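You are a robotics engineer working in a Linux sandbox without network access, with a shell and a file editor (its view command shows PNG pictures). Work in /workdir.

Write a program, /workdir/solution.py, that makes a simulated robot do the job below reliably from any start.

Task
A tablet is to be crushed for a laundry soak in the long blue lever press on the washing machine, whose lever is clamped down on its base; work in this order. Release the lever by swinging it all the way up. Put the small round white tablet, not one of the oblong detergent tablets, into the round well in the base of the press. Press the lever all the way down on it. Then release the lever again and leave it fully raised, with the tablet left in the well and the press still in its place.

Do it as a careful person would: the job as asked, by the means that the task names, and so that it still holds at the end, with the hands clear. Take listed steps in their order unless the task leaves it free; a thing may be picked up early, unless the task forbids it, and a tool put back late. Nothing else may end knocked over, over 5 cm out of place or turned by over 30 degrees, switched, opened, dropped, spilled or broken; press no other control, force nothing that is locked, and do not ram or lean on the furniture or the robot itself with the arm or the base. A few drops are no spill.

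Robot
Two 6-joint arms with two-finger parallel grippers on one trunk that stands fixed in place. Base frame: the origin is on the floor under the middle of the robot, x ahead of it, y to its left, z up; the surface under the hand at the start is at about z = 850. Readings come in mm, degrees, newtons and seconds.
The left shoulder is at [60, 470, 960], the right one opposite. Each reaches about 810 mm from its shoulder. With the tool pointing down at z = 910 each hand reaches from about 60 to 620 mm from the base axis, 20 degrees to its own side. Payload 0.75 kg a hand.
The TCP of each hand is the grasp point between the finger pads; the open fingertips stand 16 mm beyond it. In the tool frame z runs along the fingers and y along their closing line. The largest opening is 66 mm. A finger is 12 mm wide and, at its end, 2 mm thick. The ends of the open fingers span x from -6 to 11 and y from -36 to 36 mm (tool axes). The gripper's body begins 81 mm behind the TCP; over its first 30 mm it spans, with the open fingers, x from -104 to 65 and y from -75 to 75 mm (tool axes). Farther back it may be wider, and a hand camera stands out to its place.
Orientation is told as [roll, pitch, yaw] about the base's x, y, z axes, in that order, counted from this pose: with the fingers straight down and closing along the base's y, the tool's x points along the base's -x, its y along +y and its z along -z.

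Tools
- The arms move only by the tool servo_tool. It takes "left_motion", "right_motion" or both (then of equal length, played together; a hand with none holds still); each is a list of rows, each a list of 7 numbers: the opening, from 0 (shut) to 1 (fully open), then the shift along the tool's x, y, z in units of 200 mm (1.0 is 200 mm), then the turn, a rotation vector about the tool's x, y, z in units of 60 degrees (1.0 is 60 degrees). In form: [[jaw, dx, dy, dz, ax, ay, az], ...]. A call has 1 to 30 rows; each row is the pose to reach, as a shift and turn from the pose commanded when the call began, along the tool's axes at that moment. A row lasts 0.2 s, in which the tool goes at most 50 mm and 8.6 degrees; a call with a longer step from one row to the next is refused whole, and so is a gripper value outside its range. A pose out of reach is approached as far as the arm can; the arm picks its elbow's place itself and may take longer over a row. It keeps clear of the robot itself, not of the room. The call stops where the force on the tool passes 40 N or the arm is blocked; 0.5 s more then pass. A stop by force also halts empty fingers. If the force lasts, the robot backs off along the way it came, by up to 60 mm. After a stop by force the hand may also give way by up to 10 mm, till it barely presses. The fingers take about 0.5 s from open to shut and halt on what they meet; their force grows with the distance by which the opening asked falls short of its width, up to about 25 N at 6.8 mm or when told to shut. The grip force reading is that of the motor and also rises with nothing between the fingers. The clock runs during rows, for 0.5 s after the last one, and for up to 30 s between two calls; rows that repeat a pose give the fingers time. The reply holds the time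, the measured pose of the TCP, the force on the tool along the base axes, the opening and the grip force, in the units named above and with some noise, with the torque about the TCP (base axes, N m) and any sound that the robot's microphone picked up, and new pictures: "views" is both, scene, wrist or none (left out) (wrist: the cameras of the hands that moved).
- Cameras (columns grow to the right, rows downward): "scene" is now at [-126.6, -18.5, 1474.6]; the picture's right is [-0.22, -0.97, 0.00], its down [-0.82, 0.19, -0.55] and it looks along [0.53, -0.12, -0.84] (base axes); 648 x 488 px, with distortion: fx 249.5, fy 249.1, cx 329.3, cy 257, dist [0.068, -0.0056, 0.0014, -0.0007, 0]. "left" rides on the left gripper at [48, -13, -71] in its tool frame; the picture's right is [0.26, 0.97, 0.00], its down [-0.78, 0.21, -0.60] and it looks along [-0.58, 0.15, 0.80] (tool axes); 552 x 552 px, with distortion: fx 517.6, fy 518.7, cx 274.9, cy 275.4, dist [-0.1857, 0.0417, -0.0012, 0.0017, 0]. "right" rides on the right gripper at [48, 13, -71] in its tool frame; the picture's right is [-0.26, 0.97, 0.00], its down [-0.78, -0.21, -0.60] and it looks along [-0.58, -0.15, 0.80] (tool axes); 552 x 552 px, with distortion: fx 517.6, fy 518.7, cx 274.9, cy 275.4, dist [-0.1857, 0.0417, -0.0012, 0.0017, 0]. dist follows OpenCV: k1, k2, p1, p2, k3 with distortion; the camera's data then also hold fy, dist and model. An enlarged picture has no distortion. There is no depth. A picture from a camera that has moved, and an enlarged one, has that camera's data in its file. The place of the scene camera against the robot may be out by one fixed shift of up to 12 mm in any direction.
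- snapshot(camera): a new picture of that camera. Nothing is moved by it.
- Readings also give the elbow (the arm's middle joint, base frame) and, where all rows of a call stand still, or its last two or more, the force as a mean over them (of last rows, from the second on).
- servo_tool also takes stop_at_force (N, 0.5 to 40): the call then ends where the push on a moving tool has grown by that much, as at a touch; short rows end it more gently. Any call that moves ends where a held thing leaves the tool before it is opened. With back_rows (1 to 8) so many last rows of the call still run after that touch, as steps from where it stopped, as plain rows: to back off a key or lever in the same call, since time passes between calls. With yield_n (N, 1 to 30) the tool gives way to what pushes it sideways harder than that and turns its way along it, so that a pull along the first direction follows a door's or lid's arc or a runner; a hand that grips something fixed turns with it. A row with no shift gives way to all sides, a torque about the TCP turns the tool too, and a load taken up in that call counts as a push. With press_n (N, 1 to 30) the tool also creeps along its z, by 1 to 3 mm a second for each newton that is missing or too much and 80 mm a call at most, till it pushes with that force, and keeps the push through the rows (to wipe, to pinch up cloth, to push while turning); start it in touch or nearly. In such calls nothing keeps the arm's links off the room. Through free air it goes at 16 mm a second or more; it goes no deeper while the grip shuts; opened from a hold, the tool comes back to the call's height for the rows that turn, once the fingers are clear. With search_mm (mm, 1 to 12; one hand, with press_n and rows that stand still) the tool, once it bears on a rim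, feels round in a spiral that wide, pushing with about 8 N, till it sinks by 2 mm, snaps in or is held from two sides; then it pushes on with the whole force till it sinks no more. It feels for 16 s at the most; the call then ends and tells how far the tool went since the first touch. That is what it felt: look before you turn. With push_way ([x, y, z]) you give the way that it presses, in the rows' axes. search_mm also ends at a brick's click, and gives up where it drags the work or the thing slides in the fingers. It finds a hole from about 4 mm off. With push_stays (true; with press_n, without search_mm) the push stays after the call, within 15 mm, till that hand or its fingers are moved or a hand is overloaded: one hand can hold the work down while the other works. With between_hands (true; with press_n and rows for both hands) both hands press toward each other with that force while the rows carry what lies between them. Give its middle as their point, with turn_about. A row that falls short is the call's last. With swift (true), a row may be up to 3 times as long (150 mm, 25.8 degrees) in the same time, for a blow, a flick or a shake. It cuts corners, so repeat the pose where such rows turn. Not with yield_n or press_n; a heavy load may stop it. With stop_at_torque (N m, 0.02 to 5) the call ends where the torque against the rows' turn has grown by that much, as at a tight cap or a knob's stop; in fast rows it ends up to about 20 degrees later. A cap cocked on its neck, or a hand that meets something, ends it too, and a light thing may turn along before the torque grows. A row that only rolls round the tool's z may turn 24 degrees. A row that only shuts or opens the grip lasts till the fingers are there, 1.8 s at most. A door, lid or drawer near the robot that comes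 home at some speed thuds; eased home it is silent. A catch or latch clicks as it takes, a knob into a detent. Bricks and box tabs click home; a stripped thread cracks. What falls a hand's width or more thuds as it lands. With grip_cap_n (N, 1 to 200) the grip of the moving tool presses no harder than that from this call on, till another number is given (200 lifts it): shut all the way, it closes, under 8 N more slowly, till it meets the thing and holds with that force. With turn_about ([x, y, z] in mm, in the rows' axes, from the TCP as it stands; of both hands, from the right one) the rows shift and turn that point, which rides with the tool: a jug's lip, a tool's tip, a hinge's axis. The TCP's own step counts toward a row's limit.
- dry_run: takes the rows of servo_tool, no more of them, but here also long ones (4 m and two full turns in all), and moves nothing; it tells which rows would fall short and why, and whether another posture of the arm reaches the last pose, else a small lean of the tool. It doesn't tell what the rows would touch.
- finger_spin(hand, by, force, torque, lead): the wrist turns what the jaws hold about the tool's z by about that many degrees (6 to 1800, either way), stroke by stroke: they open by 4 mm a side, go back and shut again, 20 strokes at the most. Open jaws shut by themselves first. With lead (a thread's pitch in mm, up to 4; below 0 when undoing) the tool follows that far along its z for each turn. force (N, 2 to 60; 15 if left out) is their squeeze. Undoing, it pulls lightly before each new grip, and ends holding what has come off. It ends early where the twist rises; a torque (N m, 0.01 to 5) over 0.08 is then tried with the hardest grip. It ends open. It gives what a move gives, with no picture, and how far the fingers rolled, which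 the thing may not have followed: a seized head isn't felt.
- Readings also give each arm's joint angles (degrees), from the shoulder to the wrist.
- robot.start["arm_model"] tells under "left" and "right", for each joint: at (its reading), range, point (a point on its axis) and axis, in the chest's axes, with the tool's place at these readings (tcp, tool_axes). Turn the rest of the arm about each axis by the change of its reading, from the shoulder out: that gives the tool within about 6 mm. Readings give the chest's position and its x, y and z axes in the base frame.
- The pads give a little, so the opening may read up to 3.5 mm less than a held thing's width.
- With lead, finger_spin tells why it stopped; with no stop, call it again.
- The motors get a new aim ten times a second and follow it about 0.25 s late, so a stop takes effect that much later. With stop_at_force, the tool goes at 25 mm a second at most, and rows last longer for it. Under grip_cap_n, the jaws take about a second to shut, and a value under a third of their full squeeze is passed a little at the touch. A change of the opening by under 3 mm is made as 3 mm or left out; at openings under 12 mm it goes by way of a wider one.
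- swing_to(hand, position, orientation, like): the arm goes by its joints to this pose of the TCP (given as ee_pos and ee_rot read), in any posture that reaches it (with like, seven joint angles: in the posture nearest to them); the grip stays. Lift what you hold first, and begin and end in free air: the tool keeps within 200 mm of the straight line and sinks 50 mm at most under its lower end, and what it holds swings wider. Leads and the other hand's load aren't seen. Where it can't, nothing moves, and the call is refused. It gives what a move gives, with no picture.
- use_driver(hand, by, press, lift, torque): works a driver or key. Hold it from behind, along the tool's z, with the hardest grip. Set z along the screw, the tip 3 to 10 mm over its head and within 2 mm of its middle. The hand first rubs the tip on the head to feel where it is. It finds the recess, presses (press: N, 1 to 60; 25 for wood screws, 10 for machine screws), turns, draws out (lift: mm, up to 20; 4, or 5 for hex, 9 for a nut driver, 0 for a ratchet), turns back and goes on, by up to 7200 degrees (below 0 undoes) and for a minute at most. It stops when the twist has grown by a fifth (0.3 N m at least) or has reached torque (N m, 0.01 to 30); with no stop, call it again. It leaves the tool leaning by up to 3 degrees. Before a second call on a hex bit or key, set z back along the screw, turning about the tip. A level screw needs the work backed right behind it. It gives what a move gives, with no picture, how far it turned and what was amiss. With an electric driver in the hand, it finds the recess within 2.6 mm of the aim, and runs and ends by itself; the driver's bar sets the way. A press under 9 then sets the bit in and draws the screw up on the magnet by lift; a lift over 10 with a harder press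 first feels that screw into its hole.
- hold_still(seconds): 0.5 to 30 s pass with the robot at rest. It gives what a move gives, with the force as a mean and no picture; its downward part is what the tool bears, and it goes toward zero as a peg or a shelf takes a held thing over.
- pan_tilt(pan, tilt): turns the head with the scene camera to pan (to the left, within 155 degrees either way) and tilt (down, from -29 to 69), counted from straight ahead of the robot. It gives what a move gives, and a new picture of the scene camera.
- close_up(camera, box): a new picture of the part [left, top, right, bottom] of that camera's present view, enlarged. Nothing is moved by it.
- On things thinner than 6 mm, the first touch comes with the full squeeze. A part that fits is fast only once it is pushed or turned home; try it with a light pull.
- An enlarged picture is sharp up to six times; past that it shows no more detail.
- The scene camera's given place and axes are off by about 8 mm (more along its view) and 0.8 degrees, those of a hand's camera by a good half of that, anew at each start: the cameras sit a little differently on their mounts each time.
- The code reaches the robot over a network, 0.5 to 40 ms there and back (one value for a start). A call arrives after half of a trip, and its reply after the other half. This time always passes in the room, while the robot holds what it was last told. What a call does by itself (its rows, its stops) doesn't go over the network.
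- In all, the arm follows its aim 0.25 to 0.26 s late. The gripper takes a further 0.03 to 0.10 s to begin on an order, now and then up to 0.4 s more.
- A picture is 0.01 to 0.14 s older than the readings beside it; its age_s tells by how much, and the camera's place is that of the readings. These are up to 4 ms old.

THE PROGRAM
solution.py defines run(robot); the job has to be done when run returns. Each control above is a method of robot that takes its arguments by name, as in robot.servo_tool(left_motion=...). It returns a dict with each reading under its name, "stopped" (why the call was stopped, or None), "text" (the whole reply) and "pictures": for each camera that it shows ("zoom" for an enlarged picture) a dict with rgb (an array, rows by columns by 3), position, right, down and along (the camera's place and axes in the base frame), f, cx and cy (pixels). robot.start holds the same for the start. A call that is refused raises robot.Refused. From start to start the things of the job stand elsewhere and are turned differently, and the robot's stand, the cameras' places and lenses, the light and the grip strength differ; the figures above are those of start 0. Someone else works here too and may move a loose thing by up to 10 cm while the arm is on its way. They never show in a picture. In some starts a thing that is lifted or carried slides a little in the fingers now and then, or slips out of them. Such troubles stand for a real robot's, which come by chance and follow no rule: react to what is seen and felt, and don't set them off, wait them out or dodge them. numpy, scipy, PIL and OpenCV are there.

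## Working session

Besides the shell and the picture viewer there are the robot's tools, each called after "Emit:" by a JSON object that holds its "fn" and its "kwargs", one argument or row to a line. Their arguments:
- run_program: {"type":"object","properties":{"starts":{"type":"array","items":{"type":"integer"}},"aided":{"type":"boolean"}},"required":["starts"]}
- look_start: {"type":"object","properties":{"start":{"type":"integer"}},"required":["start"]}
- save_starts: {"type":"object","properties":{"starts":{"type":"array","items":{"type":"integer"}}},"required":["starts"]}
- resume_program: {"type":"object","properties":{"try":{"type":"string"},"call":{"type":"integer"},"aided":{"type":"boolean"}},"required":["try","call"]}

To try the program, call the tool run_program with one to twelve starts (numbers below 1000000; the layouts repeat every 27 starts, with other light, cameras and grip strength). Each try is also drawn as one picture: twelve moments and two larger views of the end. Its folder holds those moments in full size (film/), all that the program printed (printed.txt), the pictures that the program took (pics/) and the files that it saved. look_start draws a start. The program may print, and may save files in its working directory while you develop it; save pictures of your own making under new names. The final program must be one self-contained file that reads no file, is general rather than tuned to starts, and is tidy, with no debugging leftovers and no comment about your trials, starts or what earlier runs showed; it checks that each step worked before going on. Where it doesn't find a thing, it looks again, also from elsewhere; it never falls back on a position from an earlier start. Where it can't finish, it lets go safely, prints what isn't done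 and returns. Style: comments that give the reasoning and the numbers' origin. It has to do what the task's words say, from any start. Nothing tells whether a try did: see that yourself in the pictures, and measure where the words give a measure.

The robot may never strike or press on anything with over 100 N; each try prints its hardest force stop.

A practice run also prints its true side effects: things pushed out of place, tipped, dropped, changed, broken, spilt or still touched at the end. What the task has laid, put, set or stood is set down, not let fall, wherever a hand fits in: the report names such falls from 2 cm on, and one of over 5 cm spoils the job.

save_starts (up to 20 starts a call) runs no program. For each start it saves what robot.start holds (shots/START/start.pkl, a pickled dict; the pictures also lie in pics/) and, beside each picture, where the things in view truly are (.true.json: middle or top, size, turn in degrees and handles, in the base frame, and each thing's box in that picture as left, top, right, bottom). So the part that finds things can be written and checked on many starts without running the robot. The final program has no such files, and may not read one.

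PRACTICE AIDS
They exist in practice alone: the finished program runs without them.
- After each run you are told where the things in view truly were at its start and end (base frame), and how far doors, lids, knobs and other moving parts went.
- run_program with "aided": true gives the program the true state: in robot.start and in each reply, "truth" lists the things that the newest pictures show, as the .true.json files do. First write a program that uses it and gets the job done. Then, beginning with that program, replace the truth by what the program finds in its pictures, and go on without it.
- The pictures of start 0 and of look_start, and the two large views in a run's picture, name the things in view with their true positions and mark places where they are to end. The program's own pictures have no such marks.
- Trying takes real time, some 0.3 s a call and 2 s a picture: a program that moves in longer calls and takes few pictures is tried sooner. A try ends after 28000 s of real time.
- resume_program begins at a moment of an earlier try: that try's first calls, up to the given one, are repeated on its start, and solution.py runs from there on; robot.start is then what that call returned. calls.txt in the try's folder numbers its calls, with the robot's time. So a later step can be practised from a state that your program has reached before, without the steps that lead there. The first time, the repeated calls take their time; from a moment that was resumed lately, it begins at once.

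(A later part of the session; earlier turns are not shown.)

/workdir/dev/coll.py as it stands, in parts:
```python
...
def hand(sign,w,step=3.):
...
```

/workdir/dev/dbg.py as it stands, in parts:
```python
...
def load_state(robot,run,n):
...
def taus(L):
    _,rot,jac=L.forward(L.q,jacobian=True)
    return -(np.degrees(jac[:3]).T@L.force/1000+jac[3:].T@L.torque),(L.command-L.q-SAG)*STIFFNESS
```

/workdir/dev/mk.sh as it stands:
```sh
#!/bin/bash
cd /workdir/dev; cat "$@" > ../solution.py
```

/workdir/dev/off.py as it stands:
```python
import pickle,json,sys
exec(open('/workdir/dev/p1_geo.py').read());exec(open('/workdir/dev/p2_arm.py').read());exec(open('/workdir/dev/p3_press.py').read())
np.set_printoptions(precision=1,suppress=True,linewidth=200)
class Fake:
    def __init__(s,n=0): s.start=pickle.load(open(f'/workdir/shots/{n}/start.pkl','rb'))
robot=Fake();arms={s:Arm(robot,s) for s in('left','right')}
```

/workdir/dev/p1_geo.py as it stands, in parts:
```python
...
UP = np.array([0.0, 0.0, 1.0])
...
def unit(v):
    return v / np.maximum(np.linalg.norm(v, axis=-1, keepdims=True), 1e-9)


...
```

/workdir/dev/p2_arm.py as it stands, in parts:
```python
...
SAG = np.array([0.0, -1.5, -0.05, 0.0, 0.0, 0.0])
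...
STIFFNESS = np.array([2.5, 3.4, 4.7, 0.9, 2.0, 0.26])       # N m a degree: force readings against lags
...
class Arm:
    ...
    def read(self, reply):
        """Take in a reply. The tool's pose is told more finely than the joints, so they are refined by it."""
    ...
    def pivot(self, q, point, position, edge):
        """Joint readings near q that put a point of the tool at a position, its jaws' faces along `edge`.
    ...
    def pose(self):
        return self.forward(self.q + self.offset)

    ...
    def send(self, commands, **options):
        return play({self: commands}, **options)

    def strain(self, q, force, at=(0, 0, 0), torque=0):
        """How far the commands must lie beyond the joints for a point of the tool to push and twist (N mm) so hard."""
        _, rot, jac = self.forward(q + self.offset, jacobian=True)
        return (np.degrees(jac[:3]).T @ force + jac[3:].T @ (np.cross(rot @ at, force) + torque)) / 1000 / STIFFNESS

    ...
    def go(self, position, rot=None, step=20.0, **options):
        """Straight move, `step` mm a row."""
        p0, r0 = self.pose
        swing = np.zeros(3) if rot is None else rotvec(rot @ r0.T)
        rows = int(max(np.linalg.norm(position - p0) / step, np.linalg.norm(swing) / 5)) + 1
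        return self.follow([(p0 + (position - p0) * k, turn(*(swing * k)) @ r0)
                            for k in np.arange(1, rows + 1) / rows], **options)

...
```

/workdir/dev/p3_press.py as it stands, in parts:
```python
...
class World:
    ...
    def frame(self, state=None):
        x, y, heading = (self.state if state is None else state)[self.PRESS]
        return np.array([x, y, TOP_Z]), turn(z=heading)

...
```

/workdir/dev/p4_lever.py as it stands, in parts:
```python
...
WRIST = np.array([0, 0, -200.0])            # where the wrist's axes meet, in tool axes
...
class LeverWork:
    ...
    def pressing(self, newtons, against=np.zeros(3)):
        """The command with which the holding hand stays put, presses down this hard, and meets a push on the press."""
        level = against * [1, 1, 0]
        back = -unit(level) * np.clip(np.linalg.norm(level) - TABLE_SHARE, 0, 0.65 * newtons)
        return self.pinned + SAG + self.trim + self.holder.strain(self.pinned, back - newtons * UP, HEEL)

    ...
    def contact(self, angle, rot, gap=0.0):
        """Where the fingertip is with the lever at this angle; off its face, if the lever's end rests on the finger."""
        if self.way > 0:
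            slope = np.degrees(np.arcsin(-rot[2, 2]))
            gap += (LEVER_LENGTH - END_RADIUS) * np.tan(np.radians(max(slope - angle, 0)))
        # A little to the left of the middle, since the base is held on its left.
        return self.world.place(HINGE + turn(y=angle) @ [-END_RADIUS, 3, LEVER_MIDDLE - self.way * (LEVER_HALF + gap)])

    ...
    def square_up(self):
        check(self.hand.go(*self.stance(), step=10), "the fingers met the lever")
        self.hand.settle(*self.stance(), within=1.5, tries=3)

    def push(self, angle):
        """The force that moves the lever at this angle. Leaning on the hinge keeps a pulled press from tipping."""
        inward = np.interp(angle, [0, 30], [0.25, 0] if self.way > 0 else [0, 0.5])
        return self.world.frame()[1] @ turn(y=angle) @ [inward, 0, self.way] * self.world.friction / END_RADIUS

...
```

```bash
cd /workdir; cat runs/056_start8/printed.txt; echo; cat runs/055_start8/printed.txt; echo; cat runs/054_start8/printed.txt; cat dev/e33.py; cat dev/p4_pinch.py | sed -n 150,330p
```

```text
rest
   F [ 0.3 -0.8  8.6] T [-2.  0.  1.] tau-lag [-0.1 -1.9  2.5 -0.1  0.2 -0.1] dq [ -2 -11  15   3   2   1] R [ -7.1 -19.2   2.8]
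   F [0.8 0.  9.4] T [-2.  0.  1.] tau-lag [ 0.4 -1.4  2.7 -0.1  0.3 -0.1] dq [ -2 -11  15   3   2   1] R [ -7.1 -19.2   2.8]
   F [-0.6 -0.9  9. ] T [-2.  0.  1.] tau-lag [-0.5 -1.7  2.4 -0.1  0.  -0.1] dq [ -2 -11  15   3   2   1] R [ -7.1 -19.2   2.8]
   F [-0.1 -1.2 10.7] T [-2.  0.  2.] tau-lag [-0.4 -0.7  3.2 -0.3  0.1 -0.1] dq [ -2 -11  15   3   2   1] R [ -7.1 -19.2   2.8]
   F [-0.1 -0.7  9.6] T [-2.  0.  2.] tau-lag [-0.2 -1.4  2.7 -0.2  0.1 -0.1] dq [ -2 -11  15   3   2   1] R [ -7.1 -19.2   2.8]
   F [0.7 0.2 9.3] T [-2.  0.  1.] tau-lag [ 0.5 -1.5  2.6 -0.   0.3 -0.1] dq [ -2 -11  15   3   2   1] R [ -7.1 -19.2   2.8]
25
   F [ 9.1 -6.2 28.3] T [-4.  4. -1.] tau-lag [ 1.7  1.5  6.8 -1.3  1.5 -0.2] dq [  1  -8  10 -12  -5   1] R [ -7.1 -19.2   2.8]
   F [ 8.1 -7.  27.2] T [-5.  4. -1.] tau-lag [ 1.   0.7  6.9 -1.3  1.1 -0.1] dq [  2 -14  21  -8 -19  -4] R [ -7.1 -19.2   2.8]
   F [ 8.1 -5.8 27.2] T [-4.  4. -0.] tau-lag [ 1.5  0.6  6.6 -1.2  1.1 -0.2] dq [  2 -14  21  -8 -19  -4] R [ -7.1 -19.2   2.8]
   F [ 8.4 -5.9 26.6] T [-5.  4. -1.] tau-lag [ 1.6  0.3  6.5 -1.1  1.1 -0.2] dq [  2 -14  21  -8 -19  -4] R [ -7.1 -19.2   2.8]
   F [ 7.5 -6.  26.2] T [-4.  4. -0.] tau-lag [ 1.2 -0.1  6.6 -1.   0.7 -0.2] dq [  5 -19  29  -5 -33  -7] R [ -7.1 -19.2   2.8]
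   F [ 6.3 -5.5 26.9] T [-4.  3. -1.] tau-lag [ 0.9  0.2  6.5 -1.   0.5 -0.2] dq [  5 -19  29  -5 -33  -7] R [ -7.1 -19.2   2.8]
   F [ 6.6 -6.5 26.6] T [-5.  3. -1.] tau-lag [ 0.6  0.1  6.8 -1.1  0.5 -0.2] dq [  6 -20  32  -4 -34  -7] R [ -7.1 -19.2   2.8]
   F [ 6.3 -5.8 26.6] T [-4.  4. -0.] tau-lag [ 0.9 -0.   6.3 -1.2  0.5 -0.2] dq [  8 -20  27 -22 -33  10] R [ -7.1 -19.2   2.8]
25 H8
   F [ 8.2 -5.1 25.3] T [-4. -2.  3.] tau-lag [ 0.5 -0.5  5.4 -0.9  0.8 -0.1] dq [  7 -18  23 -23 -25   4] R [ -7.1 -19.2   2.8]
   F [ 9.1 -4.9 26.3] T [-4. -1.  3.] tau-lag [ 0.9  0.   5.8 -1.   0.9 -0.1] dq [  7 -19  23 -25 -24   6] R [ -7.1 -19.2   2.8]
   F [ 8.9 -5.7 25.7] T [-4. -1.  3.] tau-lag [ 0.6 -0.3  5.8 -1.   0.8 -0.1] dq [  8 -21  25 -24 -25   5] R [ -7.1 -19.2   2.8]
   F [ 8.6 -5.2 25.8] T [-4. -1.  2.] tau-lag [ 0.6 -0.3  5.8 -1.   0.8 -0.1] dq [  7 -22  27 -23 -25   4] R [ -7.1 -19.2   2.8]
   F [ 8.9 -4.7 25.8] T [-4. -1.  3.] tau-lag [ 0.9 -0.4  5.8 -0.9  0.8 -0.1] dq [  7 -22  27 -23 -25   3] R [ -7.1 -19.2   2.8]
   F [ 8.9 -5.  26.4] T [-4. -1.  3.] tau-lag [ 0.8 -0.1  6.2 -1.   0.8 -0.1] dq [  8 -23  29 -22 -26   3] R [ -7.1 -19.2   2.8]
time: 55.4
left_ee_pos: [411.4, 37.2, 877.7]
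left_ee_rot: [-0.6, 43.4, 83.8]
left_wrist_force: [8.9, -5.0, 26.4]
left_mean force: [7.81, -5.07, 26.18]
left_wrist_torque: [-0.41, -0.12, 0.27]
left_gripper_width: 0.0
left_gripper_force: 20.6
left_joint angles: [39.1, 33.0, 0.0, 88.5, 53.7, 45.2, 88.1]
left_elbow: [226.0, 335.2, 1179.0]
right_ee_pos: [376.5, 13.2, 918.7]
right_ee_rot: [-63.1, 0.3, 89.9]
right_wrist_force: [-2.6, -7.0, 2.7]
right_mean force: [-2.85, -6.89, 2.86]
right_wrist_torque: [-0.08, 0.04, -0.18]
right_gripper_width: 66.0
right_gripper_force: 0.0
right_joint angles: [74.0, 40.2, 0.0, 78.0, -71.6, 64.8, 19.8]
right_elbow: [126.3, -239.9, 1151.1]
left joints allow a turn about the tool's z of: [260.0, -80.0]
chest position: [-0.2, 0.1, 960.0]
chest axes: [[1.0, 0.0, 0.0002], [0.0, 1.0, 0.0001], [-0.0002, -0.0001, 1.0]]
head pan, tilt: [-0.1, 45.0]

trim [ 0.   0.9 -1.9 -0.   0.   0. ]
rest F [ 6.3 -5.7  8.5] tau [ 0.7  5.4  5.4 -1.5  1.3 -0. ] lag [ 0.1  5.9  2.4 -1.1 -0.1  0. ] dq [ -2 -11  15   3   2   1] true [  0.1  -0.3 -10.7]
0>38 f3300 H[-0.  -0.1 -0. ] d[ 0.2 -0.   0.5  0.3  0.1  0.2] L-37.8 P490,4/0
after F [ 6.3 -5.  10.6] tau [ 0.8  6.4  5.9 -1.5  1.1  0.1] lag [-0.2  6.5  1.5 -0.7  0.2 -0. ] dq [  7 -16  14 -29 -10  12] true [-0.8  1.6 -5.5]
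[38] 38 0 F [ 1.  -3.2  8.8] tau [-0.7  5.1  3.8 -1.3  0.2 -0.1] lag [-0.1  6.5  1.  -1.1  0.2  0. ] dq [  9 -21  23 -25 -24   8] true [-1.1  1.6 -8.7]
     [2.8 2.8 1.9] [ 0.9  2.9 -0.7] L-37.6 P489,4/0
38 0.2 F [ 0.5 -2.7 16.9] tau [-0.5  9.7  6.5 -2.3  0.3 -0.1] lag [-0.1 10.7  3.3 -1.7  0.5 -0. ] dq [ 12 -24  26 -39 -37  21] true [ -2.    2.9 -13.6]
     [4.7 2.4 3.8] [ 0.3 10.4 -1.7] L-37.7 P489,4/0
38 0.6 F [ 3.3 -4.1 26. ] tau [ 0.4 15.2 10.7 -3.4  1.2 -0.2] lag [ 1.1 16.2  7.1 -2.7  1.1  0. ] dq [ 13 -24  29 -37 -38  -4] true [ -5.    3.1 -23.2]
     [ 8.2  1.1 10.1] [ -8.4  -3.9 -11.5] L-37.7 P489,4/0
38 1 F [10.  -5.1 25.9] tau [ 3.1 15.7 12.5 -3.3  2.7 -0.1] lag [ 3.1 16.6  8.  -2.6  2.   0.1] dq [ 13 -27  32 -37 -38  -5] true [ -9.6   3.  -23.3]
     [13.2  1.5 15.4] [-13.5   0.6 -17.5] L-37.8 P489,4/0
42 1 F [17.9 -7.9 28.7] tau [ 4.9 17.4 15.4 -3.6  3.7  0.1] lag [ 3.6 16.7  8.2 -2.6  2.3  0.1] dq [ 12 -29  34 -36 -38  -6] true [-10.6   3.  -23.4]
     [13.6  0.7 14.2] [-10.1  14.6 -13.2] L-41.9 P489,4/0
stopped in row 3 (left hand): the force on the tool passed its limit at 40 N (the readings are from after the stop); the commanded pose is now the measured one
46 1 F [-4.   1.9 -0.4] tau [-0.8 -0.4 -1.2  0.1 -0.5 -0.1] lag [0. 0. 0. 0. 0. 0.] dq [  3 -34  38 -37 -48  -4] true [-0.  0. -0.]
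     [-0. -0. -0.] [-0.5 -1.1 -0.2] L-45.0 P489,4/0

  1s q0.99 z1 a-0.4 [479.6   0.3  -0.6];side view -0.0 [0. 0. 0.]
 pin [-81.7  22.2   7.9]
[30] 0>38 f3300 H[-0.4  0.4  0.2] d[-0.  -0.1  0.2  0.2 -0.2  0.2] L-37.4 P489,4/0
stopped in row 6 (left hand): the force on the tool passed its limit at 40 N (the readings are from after the stop); the commanded pose is now the measured one
38>72 f3300 H[0.9 0.4 0.4] d[ 6.2  0.   0.  18.8 10.6 -6.8] L-44.3 P489,4/0
a stroke was stopped
def run(robot):
    W,o=load_state(robot,'039_start8',19);W.friction=3300
    j=LeverWork(W,100);j.hold=BESIDE_LEVER;j.pinning=True;j.ways_out=o.ways_out;j.unpin()
    L,R=j.holder,j.hand
    k=LeverWork(W,100);k.holder,k.hand=R,L;k.hold=Hold(-80,-26,40,60,0,0,.4)
    R.travel(R.posture_for(*k.hold_pose(80)));W.look(R);R.go(*k.hold_pose(42));W.look(R);R.jaws(0);R.go(*k.hold_pose(up=6),step=10);R.settle(*k.hold_pose(up=6));R.go(*k.hold_pose(up=-3),step=4)
    for _ in range(3):R.send([R.q+SAG+R.strain(R.q,-26*UP,HEEL)]*2)
    print('R',R.force,lagforce(R,HEEL),tru(W));save_state(W,j)
    for tilt,hd,roll,op in((49,-105,90,0),(40,-90,0,0),(40,-60,0,0),(40,-90,0,66)):
        j.hold=Hold(-25-15*(op>0),27,tilt,hd,roll,op,0.4);L.opening=op
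        L.travel(L.posture_for(*j.hold_pose(back=60)));L.go(*j.hold_pose(up=6),step=10);L.settle(*j.hold_pose(up=6));L.go(*j.hold_pose(up=-3),step=4)
        at=HEEL
        for _ in range(4):L.send([L.q+SAG+L.strain(L.q,-15*UP,at)]*2)
        q0=L.q;p0=j.fingertip();t=np.array([1.,0,0]);out=[]
        for f in(0,4,6,8,10,12,15):
            L.send([q0+SAG+L.strain(q0,-15*UP-f*t,at)]*3)
            d=j.fingertip()-p0;F=lagforce(L,at)
            out.append(f'{f}:{-d[0]:.1f},{d[1]:.1f}({-F[0]:.1f},{F[1]:.1f},{-F[2]:.0f})')
            if -d[0]>10:break
        print(tilt,hd,roll,op,f'z{p0[2]-850:.0f}',*out,tru(W))
        L.send([L.q+SAG]*2);L.go(L.pose[0]+8*UP);L.go(*j.hold_pose(back=60))
        if self.holder in self.exits:
            self.holder.go(self.exits[self.holder][0])
            self.holder.park()
        if self.hand in self.exits:
            self.hand.opening = FULL_OPEN
            self.hand.go(*self.exits[self.hand])

    def fingertip(self):
        position, rot = self.holder.pose
        return position + rot @ HEEL

    def grip(self):
        """Where the pads are about the hinge: the lever's angle, their radius, their distance from its plane."""
        position, rot = self.hand.pose
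        x, y, z = (position + rot @ PAD - self.world.place(HINGE)) @ self.world.frame()[1]
        return np.degrees(np.arctan2(z, -x) - self.spot[2] / -self.spot[0]), np.hypot(x, z), y

    def stroke(self, aim):
        """One call: take up the force, move the lever to `aim`, ease off.

        The wrist never rests under load, since at rest the joints' friction
        can show in the force reading in any direction.
        """
        world, hand, holder, way = self.world, self.hand, self.holder, self.way
        centre, (first, radius, aside), rot = world.place(HINGE), self.grip(), world.frame()[1]
        pinned, tip = holder.q, self.fingertip()
        start, end = self.tilts()
        # Rows: 3 to load, 6 to move, 3 to unload, and one to come to rest.
        rows, knots = np.arange(1, 14), [0, 3, 9, 12]
        angles = np.interp(rows, knots, [first, first, aim, aim])
        tilts = np.interp(rows, knots, [start, start + 2.5 * way, end - 2.5 * way, end])
        loads = np.interp(rows, knots, [0, 1, 1, 0])
        # Held off its middle line, the press turns by some 2 degrees a stroke unless the hand steers it back.
        astray = world.state[world.PRESS] - world.home
        veer = -np.clip(astray[1] + np.radians(astray[2]) * (HINGE[0] - radius * np.cos(np.radians(aim))), -2, 2)
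        q, lag, commands, holds = hand.q, hand.command - hand.q - SAG, [], []
        for angle, tilt, load, steer in zip(angles, tilts, loads, np.minimum(rows / 4, 1)):
            spoke = turn(y=angle) @ [-radius, aside + veer * steer, self.spot[2]]
            axes = turn(z=-np.clip(astray[2], -4, 4) * steer) @ self.lever_axes(angle, tilt)
            ahead, miss = hand.joints_for(centre + rot @ spoke - axes @ PAD, axes, q)
            check(miss < 8, "the lever is out of reach")
            push, pressing = self.forces(angle, HINGE + spoke, load)
            lag, q = np.clip(lag + 10 * (ahead - q), -DRAG, DRAG), ahead
            commands.append(q + SAG + lag + hand.strain(q, push, PAD))
            holds.append(pinned + SAG + holder.strain(pinned, pressing, HEEL))
        undisturbed = play({hand: commands, holder: holds})
        world.state[:2] += (self.fingertip() - tip)[:2]     # the press goes with the fingertip
        world.loosen(5, 2)
        reached = self.grip()[0]
        world.angle = np.clip(reached - 1.5 * way, 0, LEVER_TRAVEL)         # less the pads' creep
        print(f'f{self.force:.0f} {first:.0f}>{aim:.0f} {np.round(self.grip())} w{hand.width:.0f} H{np.round(self.fingertip()-tip)}',tru(world))
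        check(undisturbed, "a stroke was stopped")
        check(self.fingertip()[2] > tip[2] - 5, "the fingertip slid off the base")
        if way * (self.goal - aim) > 0:     # the arm gives about 1.1 N for each degree that the lever stays behind
            self.force = np.clip(self.force + 1.1 * way * (aim - reached), 3, 30)

    def forces(self, angle, pads, load):
        """The forces with which the two hands are to push, at this share of the lever's load."""
        way, (x, y, *_), rot = self.way, self.hold, self.world.frame()[1]
        # A lever that is pulled down tips and drags the press; leaning on the hinge offsets both.
        lean = np.interp(angle, [0, 30, 100], [0, 0.3, 0.6]) if way < 0 else np.interp(angle, [70, 95], [0, 0.3])
        push = self.force * turn(y=angle) @ [lean, 0, way]
        # The hold balances the moment about the base's far end, or about the machine's edge under its near end.
        edge = 100 if way > 0 else -80
        tipping = way * np.cross(pads - [edge, 0, 0], push)[1] - WEIGHT * abs(edge)
        down = np.clip(max(tipping / abs(edge - x) + 2, 1.4 * abs(push[0])), 16, MOST_DOWN)
        borne = down + WEIGHT - push[2]
        # Off the middle line it also rolls the press; a side pull keeps the base's load within 20 mm of that line.
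        push[1] = -self.holder.sign * np.clip((y * down - 20 * borne) / pads[2], 0, 6)
        # The fingertip pushes back only with what the machine's top doesn't take, or it would skid.
        back = -way * np.clip(abs(push[0]) - (SLIDING if way > 0 else 0.22) * borne, 0, 0.45 * down) * rot[:, 0]
        # Along its reach the holding arm is stiff anyhow; 5 N outward keep that part of its reading near zero.
        across = unit(np.cross(UP, self.fingertip() - self.holder.shoulder))
        pressing = -down * UP + (back @ across) * across + 5 * (way > 0) * np.cross(across, UP)
        return load * rot @ push, load * pressing - (1 - load) * RESTING * UP

    def work(self):
        """Stroke by stroke until the lever was pushed home (True) or the hands must change roles (False)."""
        world, way = self.world, self.way
        self.come_in()
        aim = world.angle
        for _ in range(14):
            if not self.pinning:
                self.face_base(80)
            self.face_lever()
            end, side, hold = self.stage()
            if side != self.holder.side:
                return False
            if hold != self.hold:
                self.unpin()
                self.hold = hold
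                self.face_base(80)
            if not self.pinning:
                self.pin()
            self.recentre()
            if way * (aim - self.goal) > PAST_STOP[way > 0] - 2 and abs(self.goal - world.angle) < 3:
                return True
            self.pinch()
            aim = world.angle + way * min(STROKE, way * (end - world.angle))
            self.stroke(aim)
            self.let_go()
            # Only the holding hand sees the base of a high lever, and only when it has let go.
            if world.angle > 50:
                self.unpin()
        raise Slip("the lever hardly moves")

PAST_STOP = (4.0, 8.0)


def swing_lever(world, goal, force):
    """Swing the lever to one of its stops and see that it is there. Returns the force that it took."""
    for _ in range(8):
        job = LeverWork(world, goal, force)
        try:
            try:
                pushed_home = job.work()
            finally:
                job.back_out()
                force = job.force
            world.look(job.hand, angle_spread=4)
            print(f'side view {world.angle:.1f} {world.state[:3]-world.home}',tru(world))
            job.hand.park()
            if pushed_home and abs(world.angle - goal) < 1.5:
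                return force
        except Slip as slip:
            print(f"lever: {slip}; looking again")
            job.hand.park()
            world.survey()
    raise Trouble(f"the lever stands at {world.angle:.0f} degrees instead of {goal:.0f}")
```

```bash
cd /workdir; cat dev/fake.py dev/t_plan.py dev/coll.py; cat shots/8/pics/*scene*.true.json | head -c 3500
```

```text
# kinematic stand-in: records hand poses of the whole plan, reports reach and clearance
exec(open('/workdir/dev/coll.py').read())
exec(open('/workdir/dev/p4_lever.py').read())
import os
if os.path.exists('/workdir/dev/p5_tablet.py'):exec(open('/workdir/dev/p5_tablet.py').read())
tru=lambda w:''
LOG=[];TAG=['']
_strain=Arm.strain
Arm.strain=lambda s,q,*a,**k:np.zeros(6)
DRAG=DRAG*0;SAG=SAG*0
def play(moves,**o):
    A=list(moves);T=0
    for step in np.stack([moves[a] for a in A],axis=1):
        n=1
        for a,c in zip(A,step):
            (p0,r0),(p1,r1)=a.forward(a.q),a.forward(c);n=max(n,int(max(np.linalg.norm(p1-p0)/48,np.linalg.norm(rotvec(r1@r0.T))/8.3))+1)
        T+=.2*n
        for a,c in zip(A,step):a.q=a.command=c;a.width=a.opening
        LOG.append((TAG[0],W.angle,{s:(a.q.copy(),a.opening) for s,a in arms.items()},[a.side for a in A]))
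    TIME[0]+=T+.5
    return True
TIME=[0]
def _swing(s,q):s.q=s.command=q;TIME[0]+=1
Arm.swing=_swing
def _look(s,arm,angle_spread=1):TIME[0]+=1.5
World.look=_look
def setup(c,hd=0):
    global W
    LOG.clear();TIME[0]=0
    for a in arms.values():a.q=a.command=PARK.copy();a.opening=66
    W=World(robot,arms);W.state[:3]=[*c,hd];W.home=W.state[:3].copy();W.friction=3300
    return W
HC={}
def hpts(sign,w):
    k=(sign,round(w))
    if k not in HC:
        P=hand(sign,w,5.);HC[k]=(np.vstack(list(P.values())),np.concatenate([[n]*len(v) for n,v in P.items()]))
    return HC[k]
a_=np.radians(np.arange(0,360,15))
cyl=lambda x,y,r,z0,z1:surf([(x+r*np.cos(t),y+r*np.sin(t),z) for t in a_ for z in(z0,z1)],4)
OB={k:cKDTree(v) for k,v in dict(soap=surf(box((-37,17),(-161,-79),(0,26))),tablet=cyl(-10,-120,9,26,32),cup=cyl(160,140,30,0,60),bottle=cyl(260,20,45,0,221),sponge=surf(box((55,145),(-315,-245),(0,32))),
    base=surf(box((-100,100),(-37.5,37.5),(0,11))),cheek=np.vstack([surf(box((60,95),(19*s,26*s),(11,45)),2) for s in(1,-1)]+[cyl(30,0,27,11,19)])).items()}
LEV=cKDTree(np.vstack([surf(box((-190,10),(-15,15),(-4,6))),cyl(-50,0,18,-21,-4)]))
def report(limit=14):
    O,Rp=W.frame();res={}
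    for tag,ang,st,mov in LOG:
        P={}
        for s,(q,w) in st.items():
            p,R=arms[s].forward(q);pts,names=hpts(arms[s].sign,w);P[s]=((p+pts@R.T-O)@Rp,names,p+pts@R.T)
        def put(k,d,names):
            i=d.argmin();key=(tag,k)
            if d[i]<res.get(key,(99,))[0]:res[key]=(round(d[i]),str(names[i]))
        for s in mov:
            X,names,G=P[s];body=~np.char.startswith(names,'tip')
            for k,T in OB.items():put(s[0]+'-'+k,T.query(X[body],distance_upper_bound=40)[0],names[body])
            put(s[0]+'-top',X[body,2],names[body])
            put(s[0]+'-rtable',np.hypot(np.maximum(G[:,0]-150,0),np.maximum(G[:,2]-893,0)),names)
            if 'stroke' not in tag:
                b2=body&~np.char.startswith(names,'fing') if 'in' in tag else body
                put(s[0]+'-lever',LEV.query((X[b2]-HINGE)@turn(y=ang),distance_upper_bound=40)[0],names[b2])
            q=st[s][0];m=np.minimum(q-arms[s].limits[0],arms[s].limits[1]-q);put(s[0]+'-limit',m+8,[f'j{i+1}' for i in range(6)])
        put('hands',cKDTree(P['left'][0]).query(P['right'][0],distance_upper_bound=40)[0],P['right'][1])
    return {k:v for k,v in res.items() if v[0]<limit and k[1]!='l-base'}
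exec(open('/workdir/dev/fake.py').read())
import io,contextlib
def wrap(name):
    f=getattr(LeverWork,name)
    def g(s,*a,**k):
        old=TAG[0];TAG[0]=(old+'.' if old else '')+name[:7]+('+' if s.way>0 else '-')*(not old)+(str(a[0]) if name=='stroke' else '')
        try:return f(s,*a,**k)
        finally:TAG[0]=old
    setattr(LeverWork,name,g)
for n in('pin','unpin','come_in','stroke','leave','square_up','side_look','withdraw'):wrap(n)
def job(c):
    W=setup(c);msg='';tr=[]
    def st(j,a,sq=True):
        if sq:j.square_up()
        j.stroke(a);z=j.hand.pose[1][:,2];tr.append(f'{a}:h{np.degrees(np.arctan2(z[1],z[0])):.0f},d{np.degrees(np.arcsin(-z[2])):.0f}')
    try:
      with contextlib.redirect_stdout(io.StringIO()):
        j=LeverWork(W,100);j.side_look();j.pin();j.come_in();st(j,38);st(j,72);st(j,104);j.leave();j.unpin();j.side_look()
        j=LeverWork(W,0);j.pin();j.come_in();st(j,72);st(j,38);st(j,-3);j.leave();j.unpin();j.side_look()
    except Slip as e:msg=f'SLIP {e} {LOG[-1][0]}'
    return f'{c} t={TIME[0]:.0f} {msg} {tr}\n'+''.join(f' {k[0]}/{k[1]}:{v[0]}{v[1]}' for k,v in report().items() if not(k[1]=='l-cheek' and 'fing' in v[1] or k[1]=='l-top' and v[0]>9))+'\n'
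from multiprocessing import Pool
for o in Pool(2).map(job,[(383,0),(400,-50),(490,3),(401,50),(462,50),(475,-50)]):print(o,end='')
exec(open('/workdir/dev/off.py').read())
from scipy.spatial import cKDTree, ConvexHull
import itertools
def surf(V,step=3.):
    V=np.array(V,float);h=ConvexHull(V);out=[]
    for s in h.simplices:
        a,b,c=V[s];n=int(max(np.linalg.norm(b-a),np.linalg.norm(c-a),np.linalg.norm(c-b))/step)+1
        for i in range(n+1):
            for j in range(n+1-i):out.append(a+(b-a)*i/n+(c-a)*j/n)
    out=np.array(out);_,k=np.unique(np.round(out/step*1.3),axis=0,return_index=True)
    return out[k]
def box(x,y,z):return list(itertools.product(x,y,z))
def hand(sign,w,step=3.):
    P={}
    for s in(1,-1):
        f1=box((-2.5,8),(0,2),(16,))+box((-6,12),(0,6.7),(-2,))
        f2=box((-6,12),(0,6.7),(-2,))+box((-27,29),(0,25),(-48,-60))+box((-20,20),(0,25),(-81,))
        P[f'tip{s}']=(surf(f1,step/2)+[0,w/2,0])*[1,s,1];P[f'fing{s}']=(surf(f2,step)+[0,w/2,0])*[1,s,1]
    P['rail']=surf(box((-40,33),(-75,75),(-110,-81)),step)
    P['cam']=surf(box((33,65),(-13*sign-13,-13*sign+13),(-100,-66)),step)
    P['brk']=surf(box((-117,-40),(-22,22),(-140,-93)),step)
    P['wrist']=surf(box((-30,30),(-30,30),(-230,-110)),step*1.5)
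    return P
def under(t,h): return turn(z=h)@turn(y=-t)@TOOL_DOWN
def lever_pose(th,t,sign,r=178,psi1=25):
    psi=np.interp(th,[50,100],[0,psi1])
    return HINGE+turn(y=th)@[-r,0,1],turn(*(turn(y=th)@[sign*psi,0,0]))@under(t,0)
def dedupe(P,s=3):
    _,k=np.unique(np.round(P/s),axis=0,return_index=True);return P[k]
def obstacles(hs,th0=0):
    O={}
    L=surf(box((-190,10),(-15,15),(-4,6)))
    O['lever']=dedupe(np.vstack([HINGE+L@turn(y=th).T for th in np.arange(th0,101,2)]))
    H=np.vstack(list(hand(-hs,30,4).values()));H2=np.vstack(list(hand(-hs,44,4).values()))
    S=[]
    for th in np.arange(th0,101,4):
        for t in(58,70,82):
            p,R=lever_pose(th,t,-hs);S.append(p+H@R.T)
    for th in(th0,100):
        p,R=lever_pose(th,58 if th==th0 else 80,-hs);S.append(p+H2@R.T)
    S=np.vstack(S);O['lhand']=dedupe(S[S[:,1]*hs>0])
    O['soap']=np.vstack([surf(box((-37,17),(-161,-79),(0,26))),surf(box((-19,-1),(-129,-111),(26,32)))])
    a=np.radians(np.arange(0,360,15))
    O['cup']=surf([(160+30*np.cos(x),140+30*np.sin(x),z) for x in a for z in(0,60)])
    O['button']=surf(box((-3,23),(87,113),(0,4)))
    O['cheek']=np.vstack([surf(box((60,95),(19*s,26*s),(11,45)),2) for s in(1,-1)]+[surf([(30+27.3*np.cos(x),27.3*np.sin(x),z) for x in a for z in(11,19)],2)])
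    return {k:cKDTree(v) for k,v in O.items()}
TIP=np.array([2.7,0,17])
def hold_pose(hs,X,y,t,hd,roll):
    R=leaning(t,-hs*hd)@turn(z=hs*roll)
    return np.array([X,hs*y,11])-R@TIP,R
def clear(hs,O,P,*a):
    p,R=hold_pose(hs,*a);out={}
    pts=np.vstack(list(P.values()));W=p+pts@R.T;names=np.concatenate([[k]*len(v) for k,v in P.items()])
    for k,T in O.items():
        d=T.query(W,distance_upper_bound=30)[0];i=d.argmin();out[k]=(round(min(d[i],30),1),str(names[i]))
    m=~np.char.startswith(names,'tip')&~np.char.startswith(names,'fing');i=W[m,2].argmin();out['top']=(round(W[m,2][i],1),str(names[m][i]))
    return out
{"time_s": 0.0, "things": [{"name": "crusher lever", "centre": [487.0, 3.0, 885.0], "handles": [[405.0, 3.0, 888.0]], "moves": "turns", "axis": [0.0, -1.0, 0.0], "pivot": [570.0, 3.0, 886.0], "now": 0.0, "shut_open": [-100.0, 0.0], "box": [323, 247, 333, 292]}, {"name": "tablet", "centre": [480.0, -117.0, 879.0], "size": [18.0, 18.0, 6.0], "yaw": 90.0, "tilt": 0, "foot_top_z": [876.0, 882.0]}, {"name": "pill crusher", "top": [520.0, 3.0, 863.0], "size": [40.0, 40.0], "yaw": -90.0}, {"name": "gall soap bar", "centre": [480.0, -117.0, 863.0], "size": [82.0, 54.0, 26.0], "yaw": 90.0, "tilt": 0, "foot_top_z": [850.0, 876.0], "box": [350, 265, 374, 280]}, {"name": "button", "centre": [500.0, 103.0, 852.0], "size": [26.0, 26.0, 4.0], "yaw": 90.0, "tilt": 0, "foot_top_z": [850.0, 854.0], "box": [296, 267, 304, 274]}, {"name": "pill crusher", "centre": [490.0, 3.0, 872.0], "size": [75.0, 200.0, 45.0], "yaw": -90.0, "tilt": 0, "foot_top_z": [850.0, 895.0], "box": [316, 246, 339, 295]}, {"name": "washing machine program dial", "centre": [349.0, -115.0, 776.0], "handles": [[347.0, -115.0, 776.0]], "moves": "turns", "axis": [1.0, 0.0, 0.0], "pivot": [359.0, -115.0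, 776.0], "now": -0.0, "shut_open": [0.0, 315.0], "box": [355, 312, 371, 325]}, {"name": "washing machine soap drawer", "centre": [440.0, 66.0, 770.0], "handles": [[335.0, 70.0, 751.0]], "moves": "slides", "axis": [-1.0, 0.0, 0.0], "now": 0.0, "shut_open": [0.0, 200.0], "box": [275, 306, 340, 329]}, {"name": "tumble dryer start button", "centre": [337.0, 255.0, 760.0], "handles": [[335.0, 255.0, 760.0]], "moves": "slides", "axis": [1.0, 0.0, 0.0], "now": -0.0, "shut_open": [0.0, 2.0]}, {"name": "washing machine power button", "centre": [357.0, -270.0, 760.0], "handles": [[355.0, -270.0, 760.0]], "moves": "slides", "axis": [1.0, 0.0, 0.0], "now": -0.0, "shut_open": [0.0, 2.0]}]}
```

```bash
cd /workdir/dev; cat > e35.py <<'E'
def run(robot):
    W,j=load_state(robot,'054_start8',30);L=j.holder;hand=j.hand
    print('right q then',np.round(hand.q,2).tolist(),'cmd',np.round(hand.command,2).tolist())
    L.send([L.q+SAG]*2);L.go(L.pose[0]+30*UP)
    q0=L.q.copy();c0=q0+SAG;L.send([c0]*2)
    for k,amp,st in((2,1.2,.2),(1,2.4,.4)):
        print('joint',k)
        seq=np.r_[np.arange(0,amp+.01,st),np.arange(amp-st,-amp-.01,-st),np.arange(-amp+st,.01,st)]
        for d in seq:
            c=c0.copy();c[k]+=d;L.send([c]*2);L.force=np.array(L.reply['left_mean force']);a,b=taus(L)
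            print(f'  {d:5.1f} dq {L.q[k]-q0[k]:6.2f} lag {(L.command-L.q-SAG)[k]:6.2f} tau {a[k]:5.1f}   all',a[:3],(L.q-q0)[:3]*100)
E
./mk.sh p1_geo.py p2_arm.py p3_press.py p4_lever.py dbg.py e35.py
```

```text
(no output)
```

Emit:
{"fn": "resume_program", "kwargs": {
  "try": "054_start8",
  "call": 30,
  "aided": true
}}

```text
start 8: the program crashed; ended at 46 s after 5 calls; force stops 0; side effects: none; picture: runs/057_start8/film.png
truly, at the start (base frame, mm): crusher lever middle [487.0, 3.0, 885.0], turned to 0.0 degrees (shut -100.0, open 0.0); tablet middle [480.0, -117.0, 879.0], turned 90.0 degrees; pill crusher top [520.0, 3.0, 863.0], turned -90.0 degrees; gall soap bar middle [480.0, -117.0, 863.0], turned 90.0 degrees; button middle [500.0, 103.0, 852.0], turned 90.0 degrees; pill crusher middle [490.0, 3.0, 872.0], turned -90.0 degrees; washing machine program dial middle [349.0, -115.0, 776.0], turned to -0.0 degrees (shut 0.0, open 315.0); washing machine soap drawer middle [440.0, 66.0, 770.0], slid to 0.0 (shut 0.0, open 200.0); tumble dryer start button middle [337.0, 255.0, 760.0], slid to -0.0 (shut 0.0, open 2.0); washing machine power button middle [357.0, -270.0, 760.0], slid to -0.0 (shut 0.0, open 2.0)
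truly, at the end (base frame, mm): crusher lever middle [487.0, 4.0, 885.0], turned to 0.0 degrees (shut -100.0, open 0.0); pill crusher top [520.0, 3.0, 863.0], turned -90.0 degrees; pill crusher middle [490.0, 4.0, 872.0], turned -90.0 degrees; button middle [500.0, 103.0, 852.0], turned 90.0 degrees; washing machine soap drawer middle [440.0, 66.0, 770.0], slid to 0.0 (shut 0.0, open 200.0); gall soap bar middle [480.0, -117.0, 863.0], turned 90.0 degrees; dosing cup middle [650.0, 143.0, 880.0], turned 90.0 degrees; cleaning cloth middle [518.0, 352.0, 853.0], its own corners [[629.0, 238.0, 854.0], [634.0, 455.0, 853.0], [414.0, 462.0, 854.0], [409.0, 244.0, 853.0]], 100% lying open; laundry liquid bottle middle [750.0, 23.0, 959.0], turned -90.0 degrees; bottle cap middle [750.0, 23.0, 1063.0], turned -90.0 degrees; sponge middle [550.0, -330.0, 866.0]; tablet tub middle [770.0, -197.0, 872.0], turned 90.0 degrees; detergent tablet middle [791.0, -167.0, 861.0], turned 96.0 degrees
truly, parts that move: crusher lever turns from -100 (shut) to 0 (open) degrees: 0 at the start, 0 to 0 on the way, 0 at the end; washing machine program dial turns from 0 (shut) to 315 (open) degrees: -0 at the start, -0 to -0 on the way, -0 at the end; washing machine soap drawer slides from 0 (shut) to 200 (open) mm: 0 at the start, 0 to 0 on the way, 0 at the end; tumble dryer start button slides from 0 (shut) to 2 (open) mm: -0 at the start, -0 to -0 on the way, -0 at the end; washing machine power button slides from 0 (shut) to 2 (open) mm: -0 at the start, -0 to -0 on the way, -0 at the end
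right q then [74.14, 39.84, 78.62, -71.56, 64.9, 19.87] cmd [73.86, 39.67, 77.56, -72.04, 64.74, 20.03]
joint 2
    0.0 dq  -0.14 lag   0.14 tau   0.2   all [ 0.5 -0.7  0.2] [  6.8   2.9 -14. ]
Traceback (most recent call last):
  File "solution.py", line 955, in run
    c=c0.copy();c[k]+=d;L.send([c]*2);L.force=np.array(L.reply['left_mean force']);a,b=taus(L)
                                                       ~~~~~~~^^^^^^^^^^^^^^^^^^^
KeyError: 'left_mean force'
```

```bash
cd /workdir; cat runs/057*/printed.txt
```

```text
right q then [74.14, 39.84, 78.62, -71.56, 64.9, 19.87] cmd [73.86, 39.67, 77.56, -72.04, 64.74, 20.03]
joint 2
    0.0 dq  -0.14 lag   0.14 tau   0.2   all [ 0.5 -0.7  0.2] [  6.8   2.9 -14. ]
Traceback (most recent call last):
  File "solution.py", line 955, in run
    c=c0.copy();c[k]+=d;L.send([c]*2);L.force=np.array(L.reply['left_mean force']);a,b=taus(L)
                                                       ~~~~~~~^^^^^^^^^^^^^^^^^^^
KeyError: 'left_mean force'
```

```bash
cd /workdir/dev; cat > e35.py <<'E'
def run(robot):
    W,j=load_state(robot,'054_start8',30);L=j.holder;hand=j.hand
    L.send([L.q+SAG]*2);L.go(L.pose[0]+30*UP)
    q0=L.q.copy();c0=q0+SAG;L.send([c0]*2)
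    for k,amp,st in((2,1.2,.2),(1,2.4,.4)):
        print('joint',k)
        seq=np.r_[np.arange(0,amp+.01,st),np.arange(amp-st,-amp-.01,-st),np.arange(-amp+st,.01,st)]
        for d in seq:
            c=c0.copy();c[k]+=d;L.send([c]*2);a,b=taus(L)
            print(f'  {d:5.1f} dq {L.q[k]-q0[k]:6.2f} lag {(L.command-L.q-SAG)[k]:6.2f} tau {a[k]:5.1f}   all',a[:3],(L.q-q0)[:3]*100)
    print('-'*3000)
E
./mk.sh p1_geo.py p2_arm.py p3_press.py p4_lever.py dbg.py e35.py
```

```text
(no output)
```

Emit:
{"fn": "resume_program", "kwargs": {
  "try": "054_start8",
  "call": 30,
  "aided": true
}}

```text
start 8: the program ran to its end; ended at 90 s after 53 calls; force stops 0; side effects: none; picture: runs/058_start8/film.png
truly, at the start (base frame, mm): crusher lever middle [487.0, 3.0, 885.0], turned to 0.0 degrees (shut -100.0, open 0.0); tablet middle [480.0, -117.0, 879.0], turned 90.0 degrees; pill crusher top [520.0, 3.0, 863.0], turned -90.0 degrees; gall soap bar middle [480.0, -117.0, 863.0], turned 90.0 degrees; button middle [500.0, 103.0, 852.0], turned 90.0 degrees; pill crusher middle [490.0, 3.0, 872.0], turned -90.0 degrees; washing machine program dial middle [349.0, -115.0, 776.0], turned to -0.0 degrees (shut 0.0, open 315.0); washing machine soap drawer middle [440.0, 66.0, 770.0], slid to 0.0 (shut 0.0, open 200.0); tumble dryer start button middle [337.0, 255.0, 760.0], slid to -0.0 (shut 0.0, open 2.0); washing machine power button middle [357.0, -270.0, 760.0], slid to -0.0 (shut 0.0, open 2.0)
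truly, at the end (base frame, mm): crusher lever middle [487.0, 4.0, 885.0], turned to 0.0 degrees (shut -100.0, open 0.0); pill crusher top [520.0, 4.0, 863.0], turned -90.0 degrees; pill crusher middle [490.0, 4.0, 872.0], turned -90.0 degrees; button middle [500.0, 103.0, 852.0], turned 90.0 degrees; washing machine soap drawer middle [440.0, 66.0, 770.0], slid to 0.0 (shut 0.0, open 200.0); gall soap bar middle [480.0, -117.0, 863.0], turned 90.0 degrees; dosing cup middle [650.0, 143.0, 880.0], turned 90.0 degrees; cleaning cloth middle [518.0, 352.0, 853.0], its own corners [[629.0, 238.0, 854.0], [634.0, 455.0, 853.0], [414.0, 462.0, 854.0], [409.0, 244.0, 853.0]], 100% lying open; laundry liquid bottle middle [750.0, 23.0, 959.0], turned -90.0 degrees; bottle cap middle [750.0, 23.0, 1063.0], turned -90.0 degrees; sponge middle [550.0, -330.0, 866.0]; tablet tub middle [770.0, -197.0, 872.0], turned 90.0 degrees; detergent tablet middle [791.0, -167.0, 861.0], turned 96.0 degrees
truly, parts that move: crusher lever turns from -100 (shut) to 0 (open) degrees: 0 at the start, 0 to 0 on the way, 0 at the end; washing machine program dial turns from 0 (shut) to 315 (open) degrees: -0 at the start, -0 to -0 on the way, -0 at the end; washing machine soap drawer slides from 0 (shut) to 200 (open) mm: 0 at the start, 0 to 0 on the way, 0 at the end; tumble dryer start button slides from 0 (shut) to 2 (open) mm: -0 at the start, -0 to -0 on the way, -0 at the end; washing machine power button slides from 0 (shut) to 2 (open) mm: -0 at the start, -0 to -0 on the way, -0 at the end
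------------------------------------------------------------------------------------------------------------------------------------------------------------------------------------------------------------------------------------------------------------------------------------------------------------------------------------------------------------------------------------------------------------------------------------------------------------------------------------------------------------------------------------------------------------------------------------------------------------------------------------------------------------------------------------------------------------------------------------------------------------------------------------------------------------------------------------------------------------------------------------------------------------------------------------------------------------------------------------------------------------------------------------------------------------------------------------------------------------------------------------------------------------------------------------------------------------------------------------------------------------------------------------------------------------------------------------------------------------------------------------------------------------------------------------------------------------------------------------------------------------------------------------------------------------------------------------------------------------------------------------------------------------------------------------------------------------------------------------------------------------------------------------------------------------------------------------------------------------------------------------------------------------------------------------------------------------------------------------------------------------------------------------------------------------------------------------------------------------------------------------------------------------------------------------------------------------------------------------------------------------------------------------------------------------------------------------------------------------------------------------------------------------------------------------------------------------------------------------------------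---------------------------------------------------------------------------------------------------
```

```bash
cd /workdir; head -n -1 runs/058*/printed.txt
```

```text
joint 2
    0.0 dq   0.02 lag  -0.02 tau   0.2   all [ 0.5 -0.4  0.2] [ 7.9 -6.2  2. ]
    0.2 dq   0.05 lag   0.15 tau   3.3   all [1.8 1.1 3.3] [ 8.7 -6.6  4.8]
    0.4 dq   0.30 lag   0.10 tau   3.4   all [1.2 0.7 3.4] [ 7.8 -6.  29.5]
    0.6 dq   0.38 lag   0.22 tau   2.2   all [0.3 0.5 2.2] [ 8.2 -8.2 37.8]
    0.8 dq   0.47 lag   0.33 tau   3.7   all [0.6 1.4 3.7] [ 4.4 -8.4 47. ]
    1.0 dq   1.06 lag  -0.06 tau   2.9   all [0.8 0.1 2.9] [  2.1  -7.6 105.9]
    1.2 dq   1.54 lag  -0.34 tau   1.2   all [ 0.6 -0.6  1.2] [  2.5 -11.9 153.7]
    1.0 dq   1.49 lag  -0.49 tau  -0.5   all [ 0.  -1.1 -0.5] [  2.4 -10.6 148.5]
    0.8 dq   1.36 lag  -0.56 tau  -4.4   all [-1.2 -3.2 -4.4] [  2.4  -9.9 136.1]
    0.6 dq   1.27 lag  -0.67 tau  -4.3   all [-1.4 -2.7 -4.3] [  4.8 -10.2 127.3]
    0.4 dq   1.04 lag  -0.64 tau  -4.6   all [-1.4 -2.8 -4.6] [  1.4  -7.7 104.2]
    0.2 dq   0.99 lag  -0.79 tau  -3.0   all [-0.5 -2.5 -3. ] [  1.6 -12.1  98.5]
    0.0 dq   0.60 lag  -0.60 tau  -4.3   all [-1.  -2.5 -4.3] [ -0.2 -16.   59.9]
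   -0.2 dq   0.42 lag  -0.62 tau  -1.1   all [-0.7 -1.2 -1.1] [  2.2 -14.6  42.2]
   -0.4 dq   0.36 lag  -0.76 tau  -2.5   all [-0.9 -1.8 -2.5] [  0.7 -14.7  35.8]
   -0.6 dq   0.23 lag  -0.83 tau  -4.3   all [-1.4 -2.6 -4.3] [ -1.4 -17.8  22.6]
   -0.8 dq   0.09 lag  -0.89 tau  -3.5   all [-1.9 -2.  -3.5] [ -4.7 -16.    9.4]
   -1.0 dq  -0.42 lag  -0.58 tau  -4.3   all [-1.6 -2.7 -4.3] [ -3.  -13.1 -41.8]
   -1.2 dq  -0.54 lag  -0.66 tau  -4.6   all [-1.5 -2.6 -4.6] [ -4.2 -21.6 -53.9]
   -1.0 dq  -0.55 lag  -0.45 tau  -1.4   all [-0.8 -0.9 -1.4] [ -5.7 -20.4 -55.2]
   -0.8 dq  -0.66 lag  -0.14 tau   1.8   all [1.  0.3 1.8] [ -1.9 -16.  -66.1]
   -0.6 dq  -0.42 lag  -0.18 tau   3.9   all [1.7 1.2 3.9] [ -3.4 -18.  -42.5]
   -0.4 dq  -0.41 lag   0.01 tau  -0.4   all [ 0.4 -0.8 -0.4] [ -2.5 -18.8 -41.2]
   -0.2 dq  -0.43 lag   0.23 tau   0.4   all [0.  0.1 0.4] [ -2.6 -16.9 -42.5]
   -0.0 dq  -0.21 lag   0.21 tau   3.7   all [1.  1.1 3.7] [ -3.3 -18.5 -20.6]
joint 1
    0.0 dq  -0.14 lag   0.14 tau   1.0   all [0.8 1.  3.2] [ -5.8 -14.1 -23.9]
    0.4 dq  -0.20 lag   0.60 tau   1.2   all [1.3 1.2 2. ] [ -0.9 -19.8 -17.6]
    0.8 dq  -0.17 lag   0.97 tau   1.7   all [0.5 1.7 1.5] [ -2.  -17.4  -7. ]
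    1.2 dq  -0.05 lag   1.25 tau   3.0   all [0.1 3.  1.9] [ 1.5 -4.6  5.8]
    1.6 dq   0.32 lag   1.28 tau   2.4   all [0.6 2.4 1.9] [-1.7 32.4  3.7]
    2.0 dq   0.72 lag   1.28 tau   2.9   all [0.6 2.9 2.3] [-1.7 71.8 -0.9]
    2.4 dq   1.19 lag   1.21 tau   2.3   all [-0.4  2.3  0.6] [ -0.  118.9  -1.8]
    2.0 dq   1.19 lag   0.81 tau   1.5   all [-0.1  1.5  1.1] [ -1.4 119.1   8. ]
    1.6 dq   1.19 lag   0.41 tau   0.5   all [0.3 0.5 0.8] [  1.  118.9   8.7]
    1.2 dq   1.17 lag   0.03 tau  -1.8   all [-1.  -1.8 -2.7] [  1.3 117.3   6. ]
    0.8 dq   1.20 lag  -0.40 tau  -2.1   all [-0.1 -2.1 -1.2] [ -4.3 119.5   4.8]
    0.4 dq   1.19 lag  -0.79 tau  -1.0   all [ 2. -1.  3.] [ -3.4 118.9  -0.9]
    0.0 dq   1.15 lag  -1.15 tau  -2.8   all [ 0.6 -2.8  1. ] [ -4.5 115.    6. ]
   -0.4 dq   0.80 lag  -1.20 tau  -2.4   all [ 1.4 -2.4  2.1] [-3.9 80.2  7.5]
   -0.8 dq   0.58 lag  -1.38 tau  -3.6   all [ 1.4 -3.6 -0.1] [-1.1 57.7 11.7]
   -1.2 dq   0.23 lag  -1.43 tau  -3.9   all [ 0.5 -3.9 -0.4] [-3.2 22.8  1.9]
   -1.6 dq  -0.37 lag  -1.23 tau  -1.8   all [ 2.3 -1.8  3.1] [ -0.  -36.7   7.1]
   -2.0 dq  -0.68 lag  -1.32 tau  -3.0   all [ 1.9 -3.   1. ] [ -2.2 -67.9   2.6]
   -2.4 dq  -1.09 lag  -1.31 tau  -3.3   all [ 1.5 -3.3  0.6] [   1.3 -109.2    2. ]
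   -2.0 dq  -1.11 lag  -0.89 tau  -0.8   all [ 1.8 -0.8  3. ] [  -1.2 -111.2    5.3]
   -1.6 dq  -1.21 lag  -0.39 tau  -0.6   all [ 2.1 -0.6  3.1] [   0.4 -121.3   16.7]
   -1.2 dq  -1.17 lag  -0.03 tau   0.2   all [0.2 0.2 1.7] [  -2.7 -117.    17.1]
   -0.8 dq  -1.17 lag   0.37 tau   0.8   all [0.9 0.8 2.7] [  -1.9 -117.4   19.9]
   -0.4 dq  -1.17 lag   0.77 tau  -0.2   all [-0.6 -0.2 -1.3] [  -2.3 -116.6   16.6]
   -0.0 dq  -1.16 lag   1.16 tau   2.4   all [-0.4  2.4  1.6] [  -0.5 -116.    16.7]
```

```bash
cd /workdir/dev; cat > e36.py <<'E'
def run(robot):
    W,j=load_state(robot,'054_start8',30);L=j.holder;hand=j.hand
    STIFFNESS[2]=7.5;j.trim*=0
    q0=L.q.copy();j.pinned=q0
    p,R=L.pose;rad=unit(p+R@WRIST-L.shoulder);tan=unit(np.cross(UP,rad));up=np.cross(rad,tan)
    B=np.array([rad,tan,up])
    def sh(t):print(t,'F',B@L.force,'lag',np.round((L.command-L.q-SAG)[:3],2).tolist(),'dq',np.round((L.q-q0)*100).astype(int))
    c=j.pressing(20)
    for i in range(3):L.send([c]);sh('same')
    for i in range(8):
        c=c+[0,0,0,0,0,.02*(-1)**i];L.send([c]);sh('tiny')
    for i in range(6):
        c=c+[0,0,0,0,0,2*(-1)**i];L.send([c]);sh('roll')
    j.square_up();L.read(hand.reply);sh('sq')
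    c=j.pressing(26);L.send([c]);sh('26')
    q=hand.pivot(hand.q,j.tip,j.contact(0,hand.pose[1]),W.frame()[1][:,1])
    for f in(0,.3,.6,.8,.6,.3,0):
        hand.send([q+SAG+hand.strain(q,f*j.push(0),j.tip)]*2);L.read(hand.reply);sh(f'push{f} R{hand.force}')
    print('-'*3000)
E
./mk.sh p1_geo.py p2_arm.py p3_press.py p4_lever.py dbg.py e36.py
```

```text
(no output)
```

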